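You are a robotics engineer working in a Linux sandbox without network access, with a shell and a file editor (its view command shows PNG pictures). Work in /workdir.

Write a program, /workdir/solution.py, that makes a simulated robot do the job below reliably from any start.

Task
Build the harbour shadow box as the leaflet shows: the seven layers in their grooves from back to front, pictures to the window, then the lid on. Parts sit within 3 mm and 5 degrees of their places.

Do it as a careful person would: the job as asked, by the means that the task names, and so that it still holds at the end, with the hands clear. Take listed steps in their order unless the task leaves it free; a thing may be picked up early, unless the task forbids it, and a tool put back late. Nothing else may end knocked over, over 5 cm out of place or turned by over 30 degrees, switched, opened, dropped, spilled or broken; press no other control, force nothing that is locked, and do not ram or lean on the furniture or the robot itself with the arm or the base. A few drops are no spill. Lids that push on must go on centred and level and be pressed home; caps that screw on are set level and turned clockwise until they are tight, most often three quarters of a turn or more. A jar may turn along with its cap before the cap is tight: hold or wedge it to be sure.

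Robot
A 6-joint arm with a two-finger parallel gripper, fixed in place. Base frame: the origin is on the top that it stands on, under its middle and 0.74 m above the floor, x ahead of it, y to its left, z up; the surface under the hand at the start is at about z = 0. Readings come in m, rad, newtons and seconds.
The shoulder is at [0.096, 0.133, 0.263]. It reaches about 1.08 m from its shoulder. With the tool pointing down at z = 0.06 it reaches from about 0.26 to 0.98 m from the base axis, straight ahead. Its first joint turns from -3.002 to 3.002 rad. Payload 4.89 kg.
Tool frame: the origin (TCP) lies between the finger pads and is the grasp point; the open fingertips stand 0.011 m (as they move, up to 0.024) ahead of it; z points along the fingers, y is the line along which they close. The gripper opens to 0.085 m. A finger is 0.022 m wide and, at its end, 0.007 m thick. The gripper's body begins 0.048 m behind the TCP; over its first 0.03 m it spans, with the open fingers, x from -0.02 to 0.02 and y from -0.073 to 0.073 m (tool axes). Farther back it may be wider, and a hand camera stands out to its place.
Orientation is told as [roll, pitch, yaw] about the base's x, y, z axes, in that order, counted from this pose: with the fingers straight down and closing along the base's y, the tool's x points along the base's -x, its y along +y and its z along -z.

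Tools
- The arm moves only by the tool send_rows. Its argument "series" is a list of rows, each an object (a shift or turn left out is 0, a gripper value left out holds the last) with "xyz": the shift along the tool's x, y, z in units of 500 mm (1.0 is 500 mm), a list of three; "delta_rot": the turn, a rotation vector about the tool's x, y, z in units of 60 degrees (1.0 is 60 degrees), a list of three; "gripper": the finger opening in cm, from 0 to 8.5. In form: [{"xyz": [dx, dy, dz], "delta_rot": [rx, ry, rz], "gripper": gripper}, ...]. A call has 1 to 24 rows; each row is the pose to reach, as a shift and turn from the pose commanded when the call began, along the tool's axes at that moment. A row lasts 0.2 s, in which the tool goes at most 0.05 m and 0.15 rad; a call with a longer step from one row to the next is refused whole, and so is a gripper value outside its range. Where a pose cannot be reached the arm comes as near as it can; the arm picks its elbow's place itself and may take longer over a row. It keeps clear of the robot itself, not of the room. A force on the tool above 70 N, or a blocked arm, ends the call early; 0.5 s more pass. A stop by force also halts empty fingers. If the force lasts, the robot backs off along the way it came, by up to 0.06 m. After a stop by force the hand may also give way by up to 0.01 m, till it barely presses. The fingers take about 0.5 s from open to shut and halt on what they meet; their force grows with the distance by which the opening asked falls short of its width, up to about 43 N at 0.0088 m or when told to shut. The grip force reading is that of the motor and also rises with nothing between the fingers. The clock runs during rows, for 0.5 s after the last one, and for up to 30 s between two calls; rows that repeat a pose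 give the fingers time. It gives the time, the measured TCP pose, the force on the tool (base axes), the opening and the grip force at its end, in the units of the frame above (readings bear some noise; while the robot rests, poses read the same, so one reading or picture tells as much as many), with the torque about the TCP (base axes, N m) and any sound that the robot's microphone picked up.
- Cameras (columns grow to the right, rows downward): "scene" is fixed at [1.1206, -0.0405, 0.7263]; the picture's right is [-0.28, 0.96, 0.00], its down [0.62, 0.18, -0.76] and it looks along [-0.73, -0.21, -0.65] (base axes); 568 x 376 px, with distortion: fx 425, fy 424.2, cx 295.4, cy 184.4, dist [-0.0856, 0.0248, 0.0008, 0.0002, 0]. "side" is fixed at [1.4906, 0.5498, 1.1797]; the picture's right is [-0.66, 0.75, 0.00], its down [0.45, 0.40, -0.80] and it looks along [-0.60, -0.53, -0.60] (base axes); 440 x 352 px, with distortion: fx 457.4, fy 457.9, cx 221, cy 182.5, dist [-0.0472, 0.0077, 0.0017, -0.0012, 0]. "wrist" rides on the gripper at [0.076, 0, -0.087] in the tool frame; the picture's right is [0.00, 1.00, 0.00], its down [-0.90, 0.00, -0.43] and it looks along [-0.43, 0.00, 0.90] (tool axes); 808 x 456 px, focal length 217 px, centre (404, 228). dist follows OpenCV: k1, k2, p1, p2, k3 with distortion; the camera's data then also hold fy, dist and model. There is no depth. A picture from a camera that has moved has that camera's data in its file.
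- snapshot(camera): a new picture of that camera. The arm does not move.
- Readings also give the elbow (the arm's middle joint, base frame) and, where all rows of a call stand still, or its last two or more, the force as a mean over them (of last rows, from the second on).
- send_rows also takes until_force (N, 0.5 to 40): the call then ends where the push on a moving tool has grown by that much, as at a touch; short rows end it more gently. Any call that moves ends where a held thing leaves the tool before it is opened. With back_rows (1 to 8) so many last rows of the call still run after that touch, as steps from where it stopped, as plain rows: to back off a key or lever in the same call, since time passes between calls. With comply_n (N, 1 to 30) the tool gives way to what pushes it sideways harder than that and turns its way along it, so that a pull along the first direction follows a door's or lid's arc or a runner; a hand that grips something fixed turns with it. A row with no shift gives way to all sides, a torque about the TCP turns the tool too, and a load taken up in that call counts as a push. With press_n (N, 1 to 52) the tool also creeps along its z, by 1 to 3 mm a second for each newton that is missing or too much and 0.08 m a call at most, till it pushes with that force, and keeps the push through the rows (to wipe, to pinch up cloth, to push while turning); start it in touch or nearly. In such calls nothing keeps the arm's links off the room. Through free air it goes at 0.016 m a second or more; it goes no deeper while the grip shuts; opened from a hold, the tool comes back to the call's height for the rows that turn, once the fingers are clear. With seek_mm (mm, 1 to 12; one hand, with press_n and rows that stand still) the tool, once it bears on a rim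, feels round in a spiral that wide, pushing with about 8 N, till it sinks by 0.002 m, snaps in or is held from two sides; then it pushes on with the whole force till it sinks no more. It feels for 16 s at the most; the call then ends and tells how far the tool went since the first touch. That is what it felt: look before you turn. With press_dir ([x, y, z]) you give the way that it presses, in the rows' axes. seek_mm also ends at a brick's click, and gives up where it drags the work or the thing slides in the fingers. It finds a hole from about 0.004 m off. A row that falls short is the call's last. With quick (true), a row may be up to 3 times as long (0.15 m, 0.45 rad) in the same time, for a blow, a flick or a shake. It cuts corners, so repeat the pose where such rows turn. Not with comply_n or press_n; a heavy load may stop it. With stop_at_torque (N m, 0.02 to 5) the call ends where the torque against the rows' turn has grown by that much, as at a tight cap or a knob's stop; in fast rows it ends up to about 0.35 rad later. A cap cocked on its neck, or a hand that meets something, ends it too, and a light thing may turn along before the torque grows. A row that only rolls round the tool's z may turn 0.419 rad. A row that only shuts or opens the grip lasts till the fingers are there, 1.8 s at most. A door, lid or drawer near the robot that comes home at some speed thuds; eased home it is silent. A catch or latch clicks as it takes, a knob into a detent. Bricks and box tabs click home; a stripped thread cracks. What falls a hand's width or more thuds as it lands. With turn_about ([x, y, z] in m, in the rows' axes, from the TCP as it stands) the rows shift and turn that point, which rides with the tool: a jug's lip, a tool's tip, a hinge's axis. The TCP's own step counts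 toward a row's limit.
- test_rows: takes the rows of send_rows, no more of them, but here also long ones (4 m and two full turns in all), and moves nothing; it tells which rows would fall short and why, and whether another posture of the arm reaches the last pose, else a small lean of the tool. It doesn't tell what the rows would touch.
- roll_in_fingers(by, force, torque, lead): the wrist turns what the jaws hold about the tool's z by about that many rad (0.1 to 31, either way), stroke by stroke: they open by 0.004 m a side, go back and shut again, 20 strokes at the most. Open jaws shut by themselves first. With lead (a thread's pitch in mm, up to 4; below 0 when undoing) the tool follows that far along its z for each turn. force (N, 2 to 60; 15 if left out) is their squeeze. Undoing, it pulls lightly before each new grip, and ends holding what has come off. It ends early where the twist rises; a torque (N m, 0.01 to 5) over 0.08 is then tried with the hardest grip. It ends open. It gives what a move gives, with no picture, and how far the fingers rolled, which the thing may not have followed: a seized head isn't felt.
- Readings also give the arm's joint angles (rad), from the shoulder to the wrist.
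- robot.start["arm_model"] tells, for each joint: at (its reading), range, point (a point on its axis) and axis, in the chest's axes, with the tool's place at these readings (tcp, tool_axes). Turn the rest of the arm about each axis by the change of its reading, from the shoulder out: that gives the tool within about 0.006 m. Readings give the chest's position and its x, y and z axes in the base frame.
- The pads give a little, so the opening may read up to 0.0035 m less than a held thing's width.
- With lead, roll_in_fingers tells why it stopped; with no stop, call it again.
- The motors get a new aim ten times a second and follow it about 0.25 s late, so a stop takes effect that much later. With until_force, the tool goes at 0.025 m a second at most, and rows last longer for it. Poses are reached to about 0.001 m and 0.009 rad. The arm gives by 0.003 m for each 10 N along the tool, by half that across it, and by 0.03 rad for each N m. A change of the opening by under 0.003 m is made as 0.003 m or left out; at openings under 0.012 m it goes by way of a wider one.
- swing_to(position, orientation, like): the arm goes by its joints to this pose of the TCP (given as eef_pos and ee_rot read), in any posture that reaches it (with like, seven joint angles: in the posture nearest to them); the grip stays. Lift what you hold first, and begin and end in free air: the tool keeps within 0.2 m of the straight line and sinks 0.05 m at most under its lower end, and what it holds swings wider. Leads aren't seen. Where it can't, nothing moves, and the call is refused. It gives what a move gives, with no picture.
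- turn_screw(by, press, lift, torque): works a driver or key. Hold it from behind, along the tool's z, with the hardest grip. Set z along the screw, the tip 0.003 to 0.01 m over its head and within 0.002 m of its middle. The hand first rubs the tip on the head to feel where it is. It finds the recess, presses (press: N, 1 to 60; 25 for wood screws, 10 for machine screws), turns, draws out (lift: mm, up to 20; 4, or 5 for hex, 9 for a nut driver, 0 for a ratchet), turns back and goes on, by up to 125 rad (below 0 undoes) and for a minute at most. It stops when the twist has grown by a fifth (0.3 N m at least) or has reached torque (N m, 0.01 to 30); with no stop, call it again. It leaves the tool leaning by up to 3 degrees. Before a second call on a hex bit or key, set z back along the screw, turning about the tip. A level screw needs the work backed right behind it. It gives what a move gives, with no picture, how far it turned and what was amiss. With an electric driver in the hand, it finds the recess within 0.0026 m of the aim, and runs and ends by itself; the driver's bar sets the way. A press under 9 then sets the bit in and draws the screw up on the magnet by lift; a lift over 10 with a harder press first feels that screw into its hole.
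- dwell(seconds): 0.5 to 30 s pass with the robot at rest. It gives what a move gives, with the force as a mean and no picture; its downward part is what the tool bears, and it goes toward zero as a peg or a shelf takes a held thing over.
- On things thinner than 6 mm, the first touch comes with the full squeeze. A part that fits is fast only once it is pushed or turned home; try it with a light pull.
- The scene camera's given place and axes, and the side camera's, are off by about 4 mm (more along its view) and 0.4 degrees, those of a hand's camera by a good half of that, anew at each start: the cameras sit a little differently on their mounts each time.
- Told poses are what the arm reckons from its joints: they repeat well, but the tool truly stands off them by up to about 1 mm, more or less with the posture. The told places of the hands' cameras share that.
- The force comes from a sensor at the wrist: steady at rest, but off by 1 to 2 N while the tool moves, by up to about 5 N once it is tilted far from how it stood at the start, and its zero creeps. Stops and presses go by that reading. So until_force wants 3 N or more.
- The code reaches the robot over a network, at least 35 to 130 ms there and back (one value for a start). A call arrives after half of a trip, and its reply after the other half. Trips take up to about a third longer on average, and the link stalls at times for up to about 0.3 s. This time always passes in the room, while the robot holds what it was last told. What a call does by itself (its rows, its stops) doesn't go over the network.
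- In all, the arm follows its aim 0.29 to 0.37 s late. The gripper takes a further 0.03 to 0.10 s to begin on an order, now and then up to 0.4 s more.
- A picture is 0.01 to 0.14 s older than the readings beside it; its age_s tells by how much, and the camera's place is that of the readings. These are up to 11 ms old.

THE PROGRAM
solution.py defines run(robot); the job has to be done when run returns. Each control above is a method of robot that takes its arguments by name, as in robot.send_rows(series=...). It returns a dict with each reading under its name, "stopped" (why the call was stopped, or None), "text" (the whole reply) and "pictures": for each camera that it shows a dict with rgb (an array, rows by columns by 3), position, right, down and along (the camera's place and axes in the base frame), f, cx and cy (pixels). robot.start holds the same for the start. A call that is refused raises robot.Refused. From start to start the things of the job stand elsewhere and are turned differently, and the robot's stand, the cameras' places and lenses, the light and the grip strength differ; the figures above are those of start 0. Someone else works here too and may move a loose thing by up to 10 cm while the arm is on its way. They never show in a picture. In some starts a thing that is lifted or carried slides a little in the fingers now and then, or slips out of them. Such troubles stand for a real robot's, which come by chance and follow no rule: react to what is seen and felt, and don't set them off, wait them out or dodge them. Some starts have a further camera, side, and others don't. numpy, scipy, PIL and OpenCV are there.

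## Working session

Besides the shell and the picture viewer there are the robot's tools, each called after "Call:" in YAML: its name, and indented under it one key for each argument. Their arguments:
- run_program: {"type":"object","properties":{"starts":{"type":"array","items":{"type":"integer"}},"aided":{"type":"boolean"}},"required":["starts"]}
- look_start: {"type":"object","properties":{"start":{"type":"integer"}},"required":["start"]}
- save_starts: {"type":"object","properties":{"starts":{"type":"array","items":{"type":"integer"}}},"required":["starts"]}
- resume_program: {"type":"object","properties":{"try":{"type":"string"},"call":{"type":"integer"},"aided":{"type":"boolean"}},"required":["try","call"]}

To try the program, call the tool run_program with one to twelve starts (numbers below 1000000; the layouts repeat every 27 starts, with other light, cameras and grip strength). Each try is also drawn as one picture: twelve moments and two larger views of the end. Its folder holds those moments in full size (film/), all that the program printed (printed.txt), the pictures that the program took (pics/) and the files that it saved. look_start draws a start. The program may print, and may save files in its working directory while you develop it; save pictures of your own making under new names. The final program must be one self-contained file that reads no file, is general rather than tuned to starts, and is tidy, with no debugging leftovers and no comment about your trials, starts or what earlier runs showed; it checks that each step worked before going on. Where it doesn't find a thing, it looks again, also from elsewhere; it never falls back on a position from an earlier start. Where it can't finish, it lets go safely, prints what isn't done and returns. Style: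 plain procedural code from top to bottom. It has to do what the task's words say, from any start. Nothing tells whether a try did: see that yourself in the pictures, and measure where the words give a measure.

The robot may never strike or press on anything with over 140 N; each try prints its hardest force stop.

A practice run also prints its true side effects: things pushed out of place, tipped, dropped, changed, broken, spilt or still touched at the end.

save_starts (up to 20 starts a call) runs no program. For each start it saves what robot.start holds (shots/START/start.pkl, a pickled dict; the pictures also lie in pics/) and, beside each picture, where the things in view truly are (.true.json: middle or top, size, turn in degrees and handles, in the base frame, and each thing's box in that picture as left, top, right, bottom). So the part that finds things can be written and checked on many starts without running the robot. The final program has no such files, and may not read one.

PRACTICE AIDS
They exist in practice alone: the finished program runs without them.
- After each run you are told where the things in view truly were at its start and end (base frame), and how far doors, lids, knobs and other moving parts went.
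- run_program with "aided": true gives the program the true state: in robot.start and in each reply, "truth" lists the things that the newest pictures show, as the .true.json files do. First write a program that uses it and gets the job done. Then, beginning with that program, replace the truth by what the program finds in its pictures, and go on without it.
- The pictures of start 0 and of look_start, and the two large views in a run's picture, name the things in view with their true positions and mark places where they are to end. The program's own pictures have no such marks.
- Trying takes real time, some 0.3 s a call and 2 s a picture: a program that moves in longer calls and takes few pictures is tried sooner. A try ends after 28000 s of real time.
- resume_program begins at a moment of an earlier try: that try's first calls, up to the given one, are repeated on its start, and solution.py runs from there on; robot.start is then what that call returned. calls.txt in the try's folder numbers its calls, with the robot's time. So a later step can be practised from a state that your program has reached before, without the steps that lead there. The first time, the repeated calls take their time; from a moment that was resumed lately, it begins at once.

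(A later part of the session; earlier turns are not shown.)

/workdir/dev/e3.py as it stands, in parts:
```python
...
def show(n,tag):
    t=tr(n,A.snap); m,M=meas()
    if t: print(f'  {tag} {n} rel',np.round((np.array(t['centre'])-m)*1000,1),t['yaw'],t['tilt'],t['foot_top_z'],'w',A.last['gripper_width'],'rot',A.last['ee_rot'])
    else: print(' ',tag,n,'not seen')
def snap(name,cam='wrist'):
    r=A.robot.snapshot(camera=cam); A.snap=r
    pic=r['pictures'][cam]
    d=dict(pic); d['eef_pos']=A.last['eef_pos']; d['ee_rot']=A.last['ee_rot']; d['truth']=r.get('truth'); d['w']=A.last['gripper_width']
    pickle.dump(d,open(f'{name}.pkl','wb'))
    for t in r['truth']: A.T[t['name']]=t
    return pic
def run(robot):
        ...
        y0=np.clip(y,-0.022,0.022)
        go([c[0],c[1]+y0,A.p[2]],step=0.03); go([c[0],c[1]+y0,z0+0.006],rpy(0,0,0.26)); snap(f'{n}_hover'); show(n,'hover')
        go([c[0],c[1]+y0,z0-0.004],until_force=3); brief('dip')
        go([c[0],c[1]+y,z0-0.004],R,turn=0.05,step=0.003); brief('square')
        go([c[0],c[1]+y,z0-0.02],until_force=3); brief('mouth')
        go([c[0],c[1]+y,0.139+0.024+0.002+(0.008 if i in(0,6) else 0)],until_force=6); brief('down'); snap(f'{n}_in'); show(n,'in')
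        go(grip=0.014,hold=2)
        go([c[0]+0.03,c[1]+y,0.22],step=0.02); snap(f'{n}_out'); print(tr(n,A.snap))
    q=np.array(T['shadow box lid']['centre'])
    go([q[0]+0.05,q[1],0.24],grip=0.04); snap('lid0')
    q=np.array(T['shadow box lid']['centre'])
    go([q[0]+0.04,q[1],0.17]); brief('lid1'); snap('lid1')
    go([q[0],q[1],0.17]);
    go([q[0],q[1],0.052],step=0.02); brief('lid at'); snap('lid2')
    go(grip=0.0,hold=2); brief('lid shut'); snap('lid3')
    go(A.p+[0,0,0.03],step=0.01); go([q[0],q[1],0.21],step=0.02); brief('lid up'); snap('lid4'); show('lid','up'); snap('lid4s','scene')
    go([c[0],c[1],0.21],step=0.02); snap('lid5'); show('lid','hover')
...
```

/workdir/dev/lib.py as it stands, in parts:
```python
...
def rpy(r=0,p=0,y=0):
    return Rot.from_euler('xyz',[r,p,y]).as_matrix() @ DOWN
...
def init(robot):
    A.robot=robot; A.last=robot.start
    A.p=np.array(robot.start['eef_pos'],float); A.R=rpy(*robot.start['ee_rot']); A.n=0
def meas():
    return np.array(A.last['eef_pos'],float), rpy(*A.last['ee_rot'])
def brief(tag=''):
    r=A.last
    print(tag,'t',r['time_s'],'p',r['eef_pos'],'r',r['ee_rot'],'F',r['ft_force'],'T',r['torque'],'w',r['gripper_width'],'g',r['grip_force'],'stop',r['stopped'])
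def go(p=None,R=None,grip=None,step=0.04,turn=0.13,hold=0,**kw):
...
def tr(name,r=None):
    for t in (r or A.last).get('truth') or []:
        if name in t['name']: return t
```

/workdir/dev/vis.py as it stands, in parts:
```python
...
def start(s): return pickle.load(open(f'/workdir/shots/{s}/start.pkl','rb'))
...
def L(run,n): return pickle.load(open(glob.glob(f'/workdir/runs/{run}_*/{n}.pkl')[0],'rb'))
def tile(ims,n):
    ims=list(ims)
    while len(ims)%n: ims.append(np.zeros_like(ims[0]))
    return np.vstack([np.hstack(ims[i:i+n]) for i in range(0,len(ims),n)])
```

```bash
cd /workdir; grep -E "rel|square|down|mouth|dip" runs/005_start2/printed.txt | cut -c1-150 | head -48; tail -22 runs/005_start2/calls.txt | cut -c1-200;  python3 -c "
import sys; sys.path.insert(0,'dev')
from vis import *
cv2.imwrite('v/a.png',tile([L('005',n)['rgb'][:,:,::-1] for n in ['lid1','lid2','kelp_out','survey0']],2))
"
```

```text
  shut sun rel [ -0.5   0.1 -62.8] -180.0 90 [0.009, 0.123] w 0.0022 rot [0.002, 0.002, 0.0]
  up sun rel [ -0.3  -0.3 -62.8] 180.0 90 [0.169, 0.283] w 0.0022 rot [0.0, 0.002, 0.0]
  hover sun rel [ -0.3  -0.1 -62.4] -165.0 90 [0.153, 0.267] w 0.0022 rot [0.0, 0.0, 0.258]
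dip t 47.2 p [0.4294, -0.2273, 0.2626] r [0.0, 0.0, 0.258] F [-0.3, -0.2, 0.7] T [0.03, -0.04, 0.02] w 0.0022 g 25.6 stop None
square t 49.1 p [0.4293, -0.2438, 0.2629] r [0.002, 0.0, 0.0] F [0.5, 0.5, 0.1] T [-0.06, 0.08, 0.01] w 0.0022 g 26.1 stop None
mouth t 50.5 p [0.4292, -0.2437, 0.2465] r [0.002, 0.0, 0.0] F [0.1, -0.3, 0.5] T [0.05, 0.0, 0.02] w 0.0022 g 26.1 stop None
down t 54.2 p [0.4294, -0.2441, 0.1731] r [0.002, 0.0, 0.0] F [-0.3, 0.0, 0.5] T [0.0, -0.04, 0.02] w 0.0022 g 26.0 stop None
  in sun rel [ -0.4   0.1 -63.1] 180.0 90 [0.053, 0.167] w 0.0022 rot [0.002, 0.0, 0.0]
  shut cloud rel [  0.2   0.8 -62.5] -180.0 89 [0.009, 0.123] w 0.0022 rot [0.005, 0.0, 0.0]
  up cloud rel [  0.3   0.2 -63. ] 180.0 90 [0.169, 0.284] w 0.0022 rot [0.004, 0.002, 0.0]
  hover cloud rel [ -0.2   0.2 -62.8] -165.0 90 [0.153, 0.267] w 0.0022 rot [0.004, 0.002, 0.26]
dip t 74.6 p [0.4293, -0.2272, 0.2631] r [0.004, 0.002, 0.258] F [0.1, -0.3, 0.8] T [0.04, 0.01, 0.03] w 0.0022 g 26.0 stop None
square t 76.6 p [0.4293, -0.2315, 0.2627] r [0.004, 0.002, -0.004] F [-0.2, 0.2, 0.2] T [-0.03, -0.02, -0.01] w 0.0022 g 25.8 stop None
mouth t 78.0 p [0.4287, -0.2312, 0.2472] r [0.004, 0.002, -0.004] F [-0.3, -0.1, 0.2] T [0.02, -0.05, 0.02] w 0.0022 g 25.9 stop None
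down t 82.0 p [0.4293, -0.2313, 0.1651] r [0.004, 0.002, -0.002] F [0.0, 0.0, 0.3] T [0.05, -0.02, 0.04] w 0.0022 g 26.0 stop None
  in cloud rel [ -0.3   0.3 -63.1] 180.0 90 [0.045, 0.159] w 0.0022 rot [0.004, 0.002, -0.002]
  shut cliff rel [  0.2   1.  -63.2] -180.0 89 [0.009, 0.123] w 0.0022 rot [0.002, -0.002, -0.002]
  up cliff rel [  0.1   0.1 -63. ] 180.0 90 [0.169, 0.283] w 0.0022 rot [-0.002, -0.002, -0.003]
  hover cliff rel [ -0.1   0.2 -63.6] -165.0 90 [0.152, 0.266] w 0.0022 rot [-0.002, 0.0, 0.257]
dip t 102.7 p [0.4289, -0.2184, 0.2632] r [0.0, 0.0, 0.257] F [-0.3, -0.1, 0.9] T [0.04, -0.04, 0.02] w 0.0022 g 25.3 stop None
square t 104.6 p [0.4289, -0.2184, 0.2629] r [-0.002, 0.0, -0.002] F [-0.3, 0.3, 0.9] T [-0.03, -0.04, 0.03] w 0.0022 g 25.3 stop None
mouth t 106.0 p [0.4293, -0.2181, 0.2471] r [0.0, 0.0, -0.002] F [0.4, -0.2, 0.8] T [0.05, 0.05, 0.02] w 0.0022 g 25.1 stop None
down t 110.1 p [0.4293, -0.2182, 0.1653] r [-0.002, -0.002, 0.0] F [-0.2, 0.0, 0.7] T [0.03, -0.01, 0.04] w 0.0022 g 25.4 stop None
  in cliff rel [  0.7   0.2 -63.3] 180.0 90 [0.045, 0.159] w 0.0022 rot [-0.002, -0.002, 0.0]
  shut boat rel [ -0.3   1.  -62.9] -180.0 90 [0.009, 0.123] w 0.0022 rot [0.0, 0.0, 0.0]
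  up boat rel [ -0.2  -0.2 -62.7] 180.0 90 [0.169, 0.283] w 0.0022 rot [0.0, 0.0, 0.0]
  hover boat rel [ -0.3   0.  -62.7] -165.0 90 [0.153, 0.267] w 0.0022 rot [0.002, 0.0, 0.26]
dip t 130.2 p [0.4292, -0.205, 0.2634] r [0.002, 0.0, 0.26] F [0.0, 0.0, 1.0] T [-0.01, -0.01, 0.0] w 0.0022 g 24.9 stop None
square t 132.2 p [0.4292, -0.205, 0.2631] r [0.002, 0.0, -0.002] F [0.1, -0.6, 1.0] T [0.07, 0.02, 0.02] w 0.0022 g 25.5 stop None
mouth t 133.6 p [0.4295, -0.2051, 0.2466] r [0.002, 0.0, -0.002] F [-0.1, 0.2, 0.9] T [-0.03, -0.01, 0.01] w 0.0022 g 25.6 stop None
down t 137.6 p [0.4295, -0.2052, 0.1647] r [0.002, 0.0, -0.002] F [-0.1, 0.0, 1.1] T [0.0, -0.01, 0.03] w 0.0022 g 24.9 stop None
  in boat rel [ -0.5   0.2 -62.7] 180.0 90 [0.045, 0.159] w 0.0022 rot [0.002, 0.0, -0.002]
  shut whale rel [ -0.8   1.1 -63.3] -180.0 89 [0.009, 0.123] w 0.0022 rot [0.004, 0.0, 0.0]
  up whale rel [ -1.2   0.5 -63.3] 180.0 90 [0.169, 0.283] w 0.0022 rot [0.002, 0.0, -0.002]
  hover whale rel [ -1.2  -0.1 -63.6] -165.0 90 [0.152, 0.266] w 0.0022 rot [0.002, 0.0, 0.257]
dip t 157.8 p [0.4295, -0.1921, 0.2628] r [0.002, 0.0, 0.257] F [0.1, -0.1, 0.8] T [0.02, -0.02, 0.02] w 0.0022 g 25.1 stop None
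square t 159.8 p [0.4295, -0.1921, 0.2625] r [0.002, 0.0, 0.0] F [0.2, 0.0, 0.6] T [0.0, 0.03, 0.01] w 0.0022 g 25.1 stop None
mouth t 161.2 p [0.4294, -0.1919, 0.247] r [0.002, 0.0, 0.0] F [-0.4, -0.5, 0.8] T [0.06, -0.07, 0.01] w 0.0022 g 25.6 stop None
down t 165.2 p [0.4296, -0.1921, 0.1648] r [0.002, 0.0, 0.0] F [0.0, -0.3, 0.9] T [0.03, -0.01, 0.02] w 0.0022 g 24.4 stop None
  in whale rel [ -0.6   0.1 -62.8] -180.0 90 [0.044, 0.159] w 0.0022 rot [0.002, 0.0, 0.0]
  shut surf rel [ -0.1   0.9 -62.7] -180.0 90 [0.009, 0.123] w 0.0022 rot [0.004, 0.0, 0.0]
  up surf rel [ -0.1   0.  -62.1] -180.0 90 [0.17, 0.284] w 0.0022 rot [0.002, 0.0, 0.0]
  hover surf rel [ -0.1  -0.1 -62.9] -165.0 90 [0.153, 0.267] w 0.0022 rot [0.0, -0.004, 0.26]
dip t 185.8 p [0.4291, -0.1827, 0.2628] r [0.002, -0.002, 0.26] F [0.1, 0.1, 1.3] T [-0.01, 0.0, 0.01] w 0.0022 g 24.8 stop None
square t 187.7 p [0.4288, -0.1793, 0.2626] r [0.002, -0.002, 0.0] F [-0.2, -0.4, 0.6] T [0.09, -0.05, 0.0] w 0.0022 g 25.4 stop None
mouth t 189.1 p [0.429, -0.1793, 0.247] r [0.002, -0.002, 0.002] F [0.3, 0.0, 1.2] T [0.0, 0.03, 0.01] w 0.0022 g 24.9 stop None
down t 193.2 p [0.4296, -0.1795, 0.1649] r [0.002, -0.002, 0.0] F [0.0, 0.3, 0.5] T [0.03, 0.0, 0.01] w 0.0022 g 25.3 stop None
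  in surf rel [  0.4   0.5 -62.9] -180.0 90 [0.045, 0.16] w 0.0022 rot [0.002, -0.002, 0.0]
182 222.9 s send_rows
183 223.0 s snapshot
184 225.0 s send_rows
185 225.0 s snapshot
186 226.2 s send_rows
187 226.3 s snapshot
188 227.4 s send_rows
189 228.4 s send_rows
190 228.4 s snapshot
191 230.0 s send_rows
192 230.1 s snapshot
193 231.4 s send_rows
194 233.6 s send_rows
195 233.7 s snapshot
196 233.7 s snapshot
197 236.9 s send_rows
198 237.0 s snapshot
199 239.1 s send_rows
200 239.2 s snapshot
201 240.7 s send_rows
202 242.1 s send_rows
203 242.2 s snapshot
```

View /workdir/runs/005_start2/film.png

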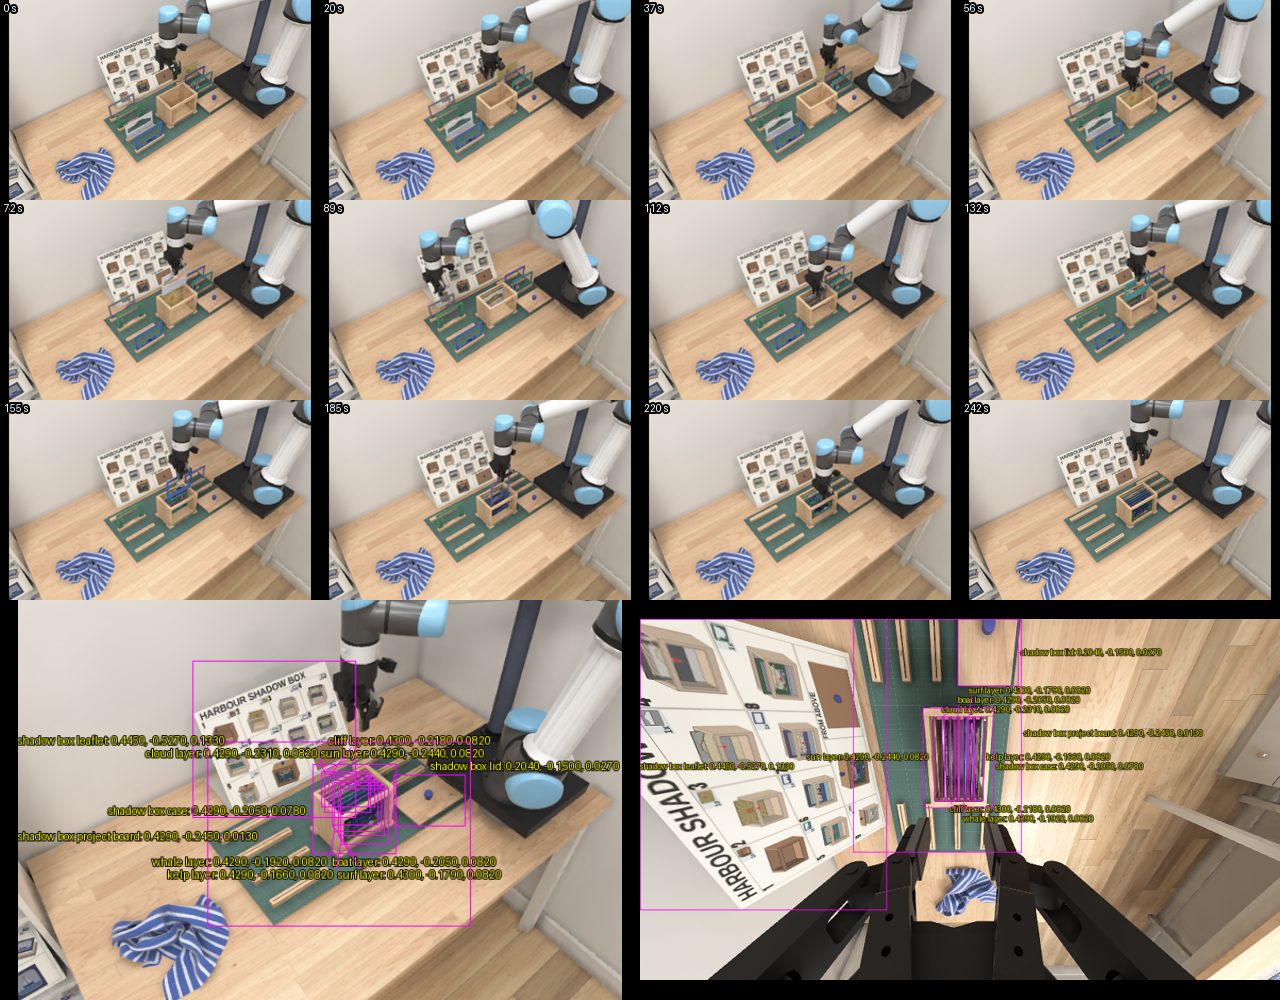

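View /workdir/v/a.png

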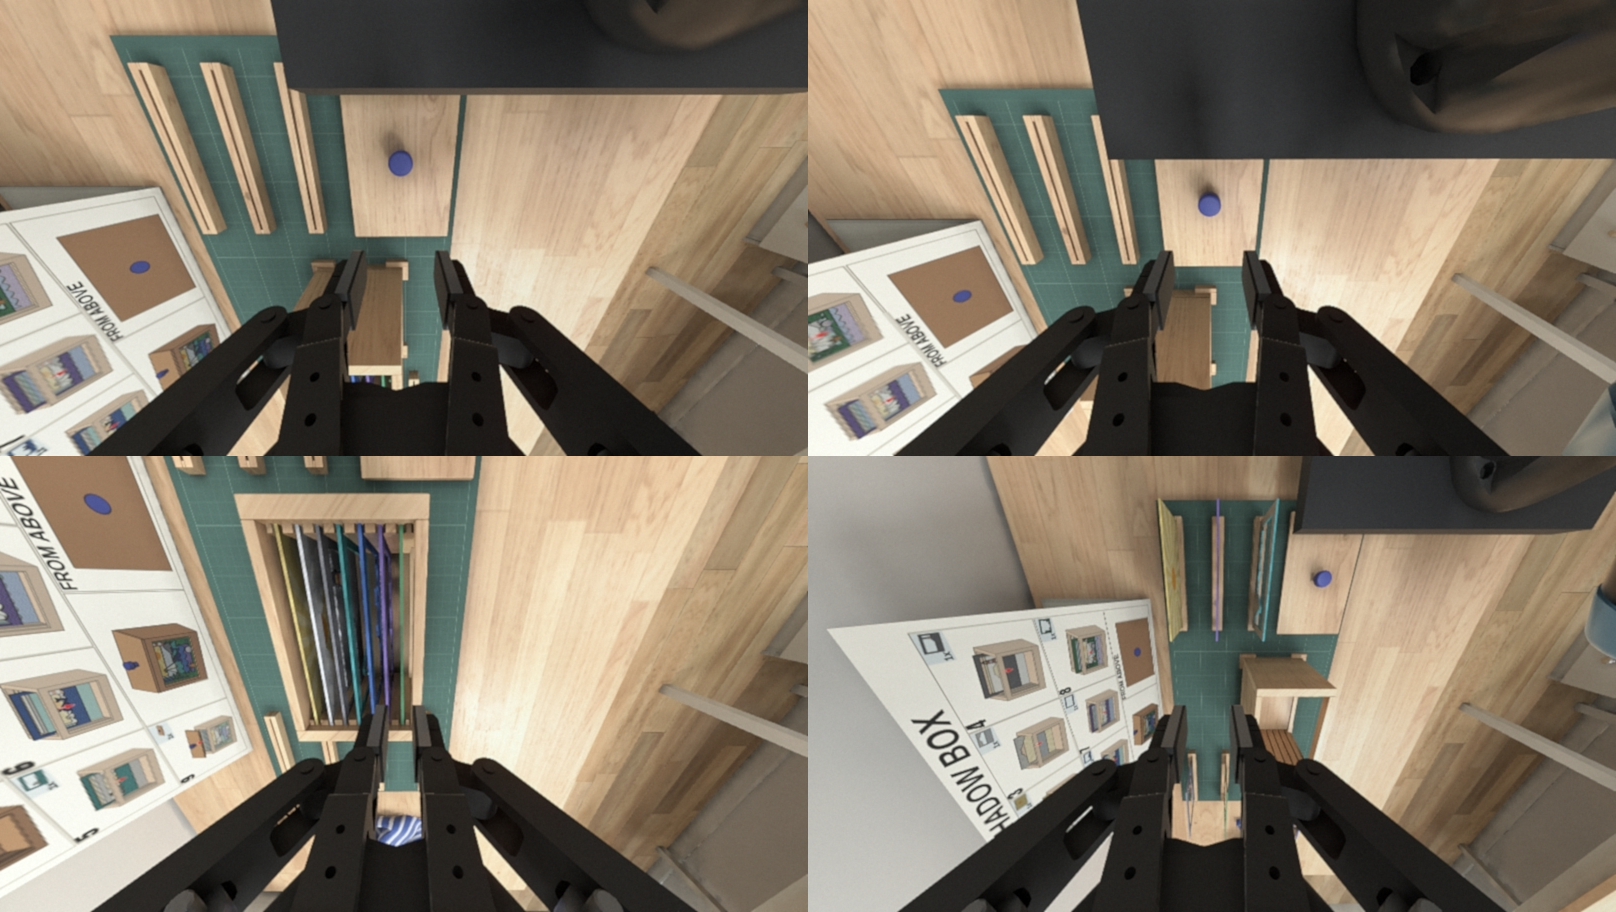

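```bash
cd /workdir; cat >> dev/vis.py <<'EOF'
def ray(pic,u,v):
    d=np.asarray(pic['along'])+(u+.5-pic['cx'])/pic['f']*np.asarray(pic['right'])+(v+.5-pic['cy'])/pic['f']*np.asarray(pic['down'])
    return np.asarray(pic['position']),d/np.linalg.norm(d)
def tri(rays):
    A=sum(np.eye(3)-np.outer(d,d) for o,d in rays); b=sum((np.eye(3)-np.outer(d,d))@o for o,d in rays)
    return np.linalg.solve(A,b)
EOF
python3 -c "
import sys; sys.path.insert(0,'dev')
from vis import *
a,b,c=L('005','lid1'),L('005','lid2'),L('005','survey0')
print('top corner',tri([ray(a,292,88),ray(b,302,159),ray(c,1305-808,528-456)]))
print('low corner',tri([ray(a,302,95),ray(c,1296-808,533-456)]))
print('other',ray(c,1592-808,528-456))
print('knob',tri([ray(a,400,162),ray(b,1209-808,206),ray(c,1324-808,579-456)]))
print('lid corner',tri([ray(a,356,236),ray(b,1167-808,265),ray(c,1277-808,633-456)]))
"
cat > dev/e4.py <<'EOF'
def test(p,R):
    row={'xyz':list(A.R.T@(np.array(p)-A.p)/0.5),'delta_rot':list(Rot.from_matrix(A.R.T@R).as_rotvec()/(np.pi/3))}
    return row
def run(robot):
    init(robot); brief()
    print(robot.start['text'])
    r=go([0.204,-0.15,0.052],step=0.02); print(r['text'], r['stopped'])
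    A.p,A.R=meas()
    go([0.26,-0.15,0.25])
    for yaw in [0,0.6,1.2,1.57,2.0,-0.6,-1.57,-2.4,-3.0]:
        R=rpy(0,0,yaw)
        rows=[test(A.p,rpy(0,0,yaw/2)),test(A.p,R),test([0.204,-0.15,0.25],R)]+[test([0.204,-0.15,z],R) for z in (0.2,0.15,0.1,0.07,0.05)]
        r=robot.test_rows(series=rows); print(yaw,r['text'])
    print(r.keys())
EOF
cat dev/lib.py dev/e4.py > solution.py
```

```text
top corner [ 0.14900458 -0.2145199   0.10718698]
low corner [ 0.1506666  -0.21719314  0.08603026]
other (array([ 0.2036, -0.325 ,  0.4162]), array([-0.10006526,  0.81971824, -0.56395828]))
knob [ 0.20198599 -0.15186965  0.04716836]
lid corner [ 0.29051148 -0.20609484  0.0237877 ]
```

Call:
resume_program:
  try: "005_start2"
  call: 188
  aided: true

```text
start 2: the program ran to its end; ended at 230 s after 11 calls; force stops 0; side effects: none; picture: runs/006_start2/film.png
truly, at the start (base frame, m): sun layer middle [0.204, -0.376, 0.066], turned -180.0 degrees; cloud layer middle [0.654, -0.211, 0.066], turned -180.0 degrees; cliff layer middle [0.654, -0.371, 0.066], turned -180.0 degrees; boat layer middle [0.204, -0.251, 0.066], turned -180.0 degrees; whale layer middle [0.654, -0.131, 0.066], turned -180.0 degrees; surf layer middle [0.204, -0.314, 0.066], turned -180.0 degrees; kelp layer middle [0.654, -0.291, 0.066], turned -180.0 degrees; shadow box lid middle [0.204, -0.15, 0.027], turned -180.0 degrees; shadow box case middle [0.429, -0.205, 0.078], turned -180.0 degrees; shadow box project board middle [0.429, -0.245, 0.013], turned -180.0 degrees; shadow box leaflet middle [0.445, -0.527, 0.133], turned 180.0 degrees
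truly, at the end (base frame, m): sun layer middle [0.429, -0.244, 0.082], turned -180.0 degrees; cloud layer middle [0.429, -0.231, 0.082], turned -180.0 degrees; cliff layer middle [0.43, -0.218, 0.082], turned -180.0 degrees; boat layer middle [0.429, -0.205, 0.082], turned -180.0 degrees; whale layer middle [0.429, -0.192, 0.082], turned -180.0 degrees; surf layer middle [0.43, -0.179, 0.082], turned -180.0 degrees; kelp layer middle [0.429, -0.166, 0.082], turned -180.0 degrees; shadow box lid middle [0.204, -0.15, 0.027], turned -180.0 degrees; shadow box case middle [0.429, -0.205, 0.078], turned -180.0 degrees; shadow box project board middle [0.429, -0.245, 0.013], turned -180.0 degrees; shadow box leaflet middle [0.445, -0.527, 0.133], turned 180.0 degrees
[0.0, 0.0001, 0.2629]
chest axes: [[1.0, 0.0, 0.0], [0.0, 1.0, 0.0], [0.0, 0.0, 1.0]]
time_s: 228.4
eef_pos: [0.2042, -0.1501, 0.1662]
ee_rot: [0.002, 0.0, -0.002]
ft_force: [0.0, 0.0, 0.7]
torque: [0.0, -0.01, 0.01]
gripper_width: 0.04
grip_force: 0.1
joint angles: [-1.504, -0.784, 0.0, 2.763, 1.977, 1.571, -1.503]
elbow: [0.047, 0.3, 0.564]
out of reach, approached as far as the arm can: row 1 (row 1: the arm would meet the robot's body; short by 0.016 m and 0.0 rad)
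joints allow a turn about the tool's z of: [0.873, -1.396]
chest position: [0.0, 0.0001, 0.2629]
chest axes: [[1.0, 0.0, 0.0], [0.0, 1.0, 0.0], [0.0, 0.0, 1.0]] None
0 would fall short: row 5, 6, 7, 8 (row 5: the arm would meet the robot's body; short by 0.016 m and 0.0 rad; another posture of the arm reaches the last pose)
0.6 would fall short: row 5, 6, 7, 8 (row 5: the arm would meet the robot's body; short by 0.016 m and 0.0 rad; another posture of the arm reaches the last pose)
1.2 would fall short: row 5, 6, 7, 8 (row 5: the arm would meet the robot's body; short by 0.016 m and 0.0 rad; no clear posture reaches the last pose from here; it does with the tool turned by [-0.105, 0.244, 0.0] rad about the base axes)
1.57 would fall short: row 5, 6, 7, 8 (row 5: the arm would meet the robot's body; short by 0.02 m and 0.0 rad; no clear posture reaches the last pose from here; it does with the tool turned by [-0.192, 0.192, 0.0] rad about the base axes)
2.0 would fall short: row 2, 3, 4, 5, 6, 7, 8 (row 2: joint 6 at its end (1 is at the shoulder); short by 0.001 m and 0.14 rad; no clear posture reaches the last pose from here; it does with the tool turned by [-0.105, 0.244, 0.0] rad about the base axes)
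-0.6 would fall short: row 5, 6, 7, 8 (row 5: the arm would meet the robot's body; short by 0.016 m and 0.0 rad; another posture of the arm reaches the last pose)
-1.57 would fall short: row 4, 5, 6, 7, 8 (row 4: the arm would meet the robot's body; short by 0.03 m and 0.0 rad; no clear posture reaches the last pose from here; it does with the tool turned by [0.0, 0.524, 0.0] rad about the base axes)
-2.4 would fall short: row 5, 6, 7, 8 (row 5: the arm would meet the robot's body; short by 0.016 m and 0.0 rad; another posture of the arm reaches the last pose)
-3.0 would fall short: row 5, 6, 7, 8 (row 5: the arm would meet the robot's body; short by 0.041 m and 0.0 rad; another posture of the arm reaches the last pose)
dict_keys(['stopped', 'text', 'would fall short', 'truth', 'pictures'])
```

```bash
cd /workdir; python3 - <<'EOF'
s=open('dev/e3.py').read()
i=s.index("    q=np.array(T['shadow box lid']['centre'])")
head=s[:i]
lid='''    lid(robot)
def lid(robot):
    T=A.T; c=np.array(T['shadow box case']['centre'])
    q=np.array(T['shadow box lid']['centre'])
    go([A.p[0],A.p[1],0.24]); go([q[0]+0.09,q[1],0.22],rpy(0,0.44,0),grip=0.045); snap('lid0')
    q=np.array(T['shadow box lid']['centre'])
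    for lean in (0,0.15,0.3,0.45,0.6):
        R=rpy(0,lean,0); p=np.array([q[0],q[1],0.026+0.011*np.sin(lean)])-0.0235*R[:,2]
        rows=[{'xyz':list(A.R.T@(p+[0,0,h]-A.p)/0.5),'delta_rot':list(Rot.from_matrix(A.R.T@R).as_rotvec()/(np.pi/3))} for h in (0.15,0.1,0.05,0,-0.01)]
        r=robot.test_rows(series=rows); print(lean,r['text'],r.get('would fall short'))
        if 'fall short' not in r['text']: break
    go(p+[0,0,0.14],R); snap('lid1'); go(p,step=0.02); brief('lid at'); snap('lid2')
    go(grip=0.0,hold=2); brief('lid shut'); snap('lid3')
    go(p+[0,0,0.03],step=0.01)
    if q[0]<0.24: go(A.p+[0.02,-0.14,0],step=0.02); brief('slid')
    go(A.p+[0,0,0.14],step=0.02); brief('lid up'); snap('lid4'); show('lid','up'); snap('lid4s','scene')
    e=p+[c[0]-q[0],c[1]-q[1],0]
    go(e+[0,0,0.17],step=0.02); snap('lid5'); show('lid','hover'); snap('lid5s','scene')
    go(e+[0,0,0.142]); brief('pre')
    go(e+[0,0,0.125],until_force=6); brief('lid down'); snap('lid6'); show('lid','down')
    go(grip=0.045,hold=2); go(A.p+[0,0,0.08]); snap('lid7'); print(tr('lid',A.snap))
'''
open('dev/e3.py','w').write(head+lid)
open('dev/e5.py','w').write(head+lid+'''
def run(robot):
    init(robot); A.T={t['name']:t for t in robot.start['truth']}; snap('x','scene'); lid(robot)
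''')
EOF
cat dev/lib.py dev/e5.py > solution.py
```

```text
(no output)
```

Call:
resume_program:
  try: "005_start2"
  call: 188
  aided: true

```text
start 2: the program ran to its end; ended at 251 s after 28 calls; force stops 0; side effects: none; picture: runs/007_start2/film.png
truly, at the start (base frame, m): sun layer middle [0.204, -0.376, 0.066], turned -180.0 degrees; cloud layer middle [0.654, -0.211, 0.066], turned -180.0 degrees; cliff layer middle [0.654, -0.371, 0.066], turned -180.0 degrees; boat layer middle [0.204, -0.251, 0.066], turned -180.0 degrees; whale layer middle [0.654, -0.131, 0.066], turned -180.0 degrees; surf layer middle [0.204, -0.314, 0.066], turned -180.0 degrees; kelp layer middle [0.654, -0.291, 0.066], turned -180.0 degrees; shadow box lid middle [0.204, -0.15, 0.027], turned -180.0 degrees; shadow box case middle [0.429, -0.205, 0.078], turned -180.0 degrees; shadow box project board middle [0.429, -0.245, 0.013], turned -180.0 degrees; shadow box leaflet middle [0.445, -0.527, 0.133], turned 180.0 degrees
truly, at the end (base frame, m): sun layer middle [0.429, -0.244, 0.082], turned -180.0 degrees; cloud layer middle [0.429, -0.231, 0.082], turned -180.0 degrees; cliff layer middle [0.43, -0.218, 0.082], turned -180.0 degrees; boat layer middle [0.429, -0.205, 0.082], turned -180.0 degrees; whale layer middle [0.429, -0.192, 0.082], turned -180.0 degrees; surf layer middle [0.43, -0.179, 0.082], turned -180.0 degrees; kelp layer middle [0.429, -0.166, 0.082], turned -180.0 degrees; shadow box lid middle [0.43, -0.205, 0.159], turned -180.0 degrees; shadow box case middle [0.429, -0.205, 0.078], turned -180.0 degrees; shadow box project board middle [0.429, -0.245, 0.013], turned -180.0 degrees; shadow box leaflet middle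 [0.445, -0.527, 0.133], turned 180.0 degrees
's body; short by 0.017 m and 0.0 rad; another posture of the arm reaches the last pose)
0.15 would fall short: row 3, 4, 5 (row 3: the arm would meet the robot's body; short by 0.039 m and 0.0 rad; another posture of the arm reaches the last pose) row 3, 4, 5 (row 3: the arm would meet the robot's body; short by 0.039 m and 0.0 rad; another posture of the arm reaches the last pose)
0.3 would fall short: row 4, 5 (row 4: the arm would meet the robot's body; short by 0.044 m and 0.0 rad; no clear posture reaches the last pose from here; it does with the tool turned by [-0.244, 0.0, 0.07] rad about the base axes) row 4, 5 (row 4: the arm would meet the robot's body; short by 0.044 m and 0.0 rad; no clear posture reaches the last pose from here; it does with the tool turned by [-0.244, 0.0, 0.07] rad about the base axes)
0.45 every row is in reach None
lid at t 234.4 p [0.2135, -0.1503, 0.0524] r [0.0, 0.454, 0.002] F [-0.2, 0.4, 0.2] T [-0.08, -0.06, 0.03] w 0.0446 g 0.0 stop None
lid shut t 236.0 p [0.2137, -0.1502, 0.0525] r [0.0, 0.452, 0.002] F [0.1, -0.1, -0.1] T [-0.04, -0.05, 0.0] w 0.0241 g 31.8 stop None
slid t 239.8 p [0.2344, -0.2903, 0.082] r [0.0, 0.452, 0.002] F [-0.4, 0.7, -1.5] T [-0.1, -0.08, 0.05] w 0.0241 g 31.7 stop None
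lid up t 242.3 p [0.2344, -0.2897, 0.2221] r [0.002, 0.452, 0.002] F [-0.4, 0.4, -1.8] T [-0.06, -0.05, 0.0] w 0.0241 g 32.0 stop None
  up lid rel [ -9.4  -0.3 -25.1] -180.0 0 [0.179, 0.215] w 0.0241 rot [0.002, 0.452, 0.002]
  hover lid rel [ -9.7  -0.4 -24.4] -180.0 0 [0.179, 0.215] w 0.0241 rot [0.0, 0.452, 0.002]
pre t 246.7 p [0.4395, -0.2048, 0.1939] r [0.0, 0.452, 0.002] F [-0.5, -0.2, -0.9] T [0.02, -0.14, 0.0] w 0.0241 g 31.6 stop None
STOP t 248.1 p [0.4389, -0.2048, 0.1862] r [0.0, 0.456, 0.002] F [-0.4, 0.5, 1.4] T [-0.08, 0.03, 0.07] w 0.0241 g 32.2 stop stopped in row 1: the force on the tool changed by as much as was asked; the commanded pose now lies on the row's line, as far along as the tool got
lid down t 248.1 p [0.4389, -0.2048, 0.1862] r [0.0, 0.456, 0.002] F [-0.4, 0.5, 1.4] T [-0.08, 0.03, 0.07] w 0.0241 g 32.2 stop stopped in row 1: the force on the tool changed by as much as was asked; the commanded pose now lies on the row's line, as far along as the tool got
  down lid rel [ -9.9  -0.2 -25.2] -180.0 1 [0.141, 0.181] w 0.0241 rot [0.0, 0.456, 0.002]
{'name': 'shadow box lid', 'centre': [0.43, -0.205, 0.159], 'size': [0.177, 0.111, 0.036], 'yaw': -180.0, 'tilt': 0, 'foot_top_z': [0.141, 0.177]}
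```

```bash
cd /workdir; python3 -c "
import sys; sys.path.insert(0,'dev')
from vis import *
ims=[L('007',n)['rgb'][:,104:704,::-1] for n in ['lid0','lid1','lid3','lid5','lid6','lid7']]
cv2.imwrite('v/a.png',tile(ims,3))
"
```

```text
(no output)
```

View /workdir/v/a.png

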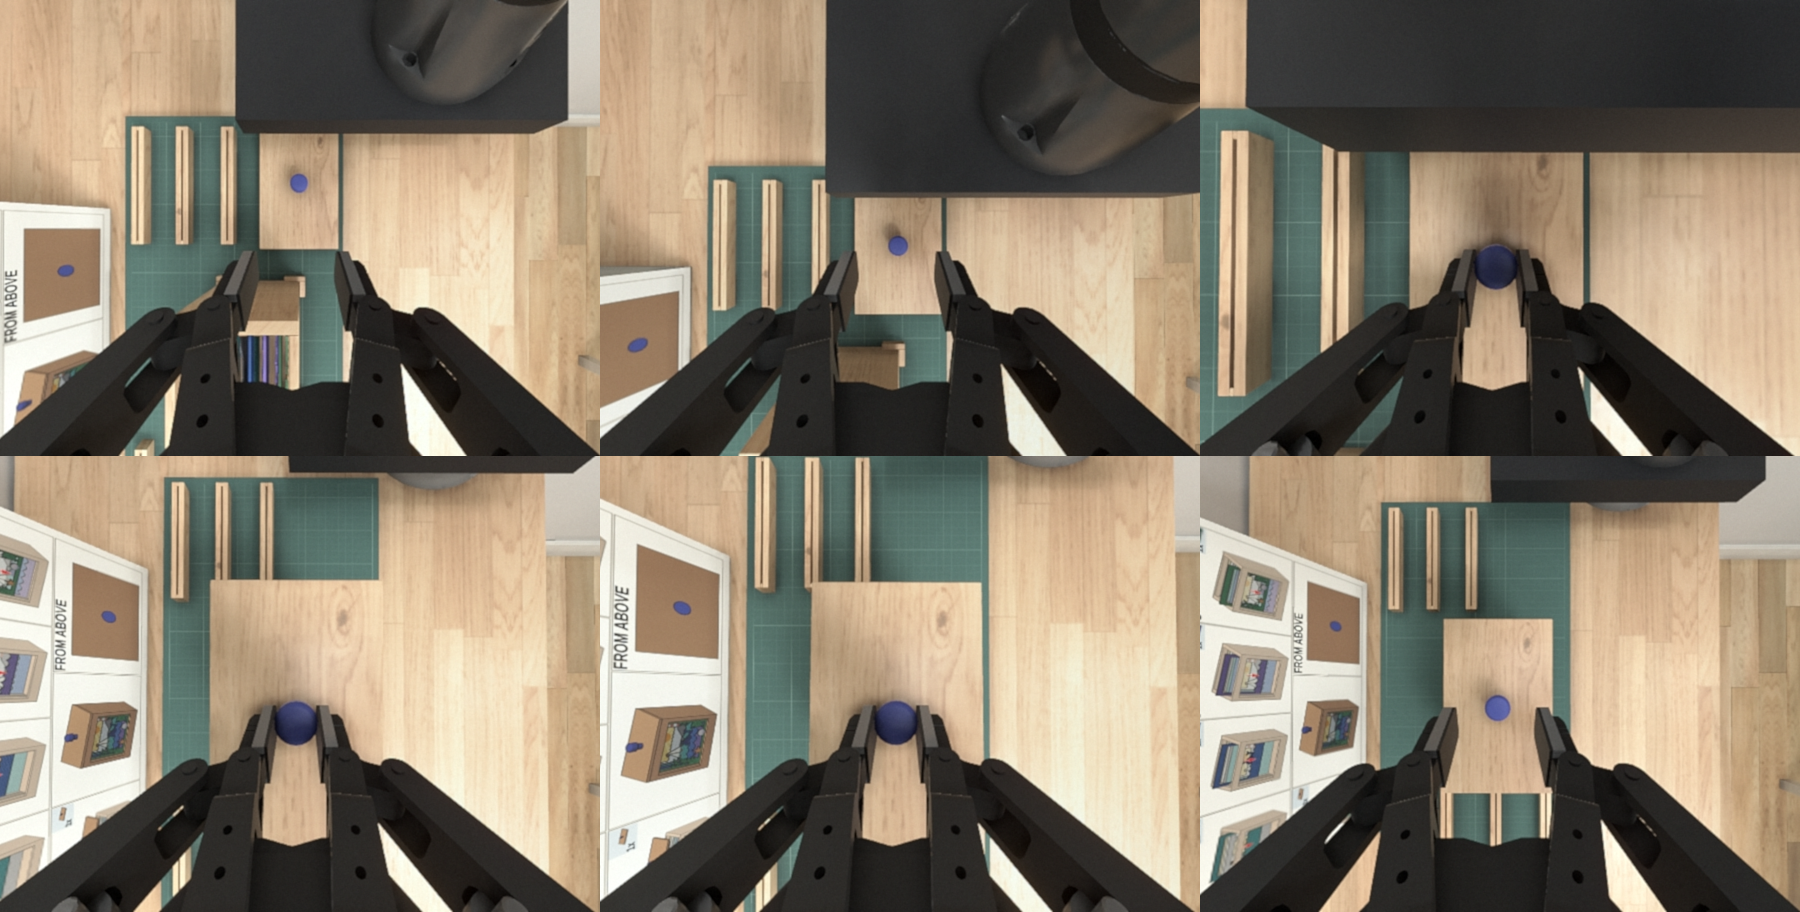

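```bash
cd /workdir; cat > dev/quiet.py <<'EOF'
import builtins
def print(*a):
    with open('log.txt','a') as f: builtins.print(*a,file=f)
EOF
sed -i "s/for lean in (0,0.15,0.3,0.45,0.6)/for lean in (0.44,0.55,0.65)/" dev/e3.py
cat dev/quiet.py dev/lib.py dev/e3.py > solution.py
```

```text
(no output)
```

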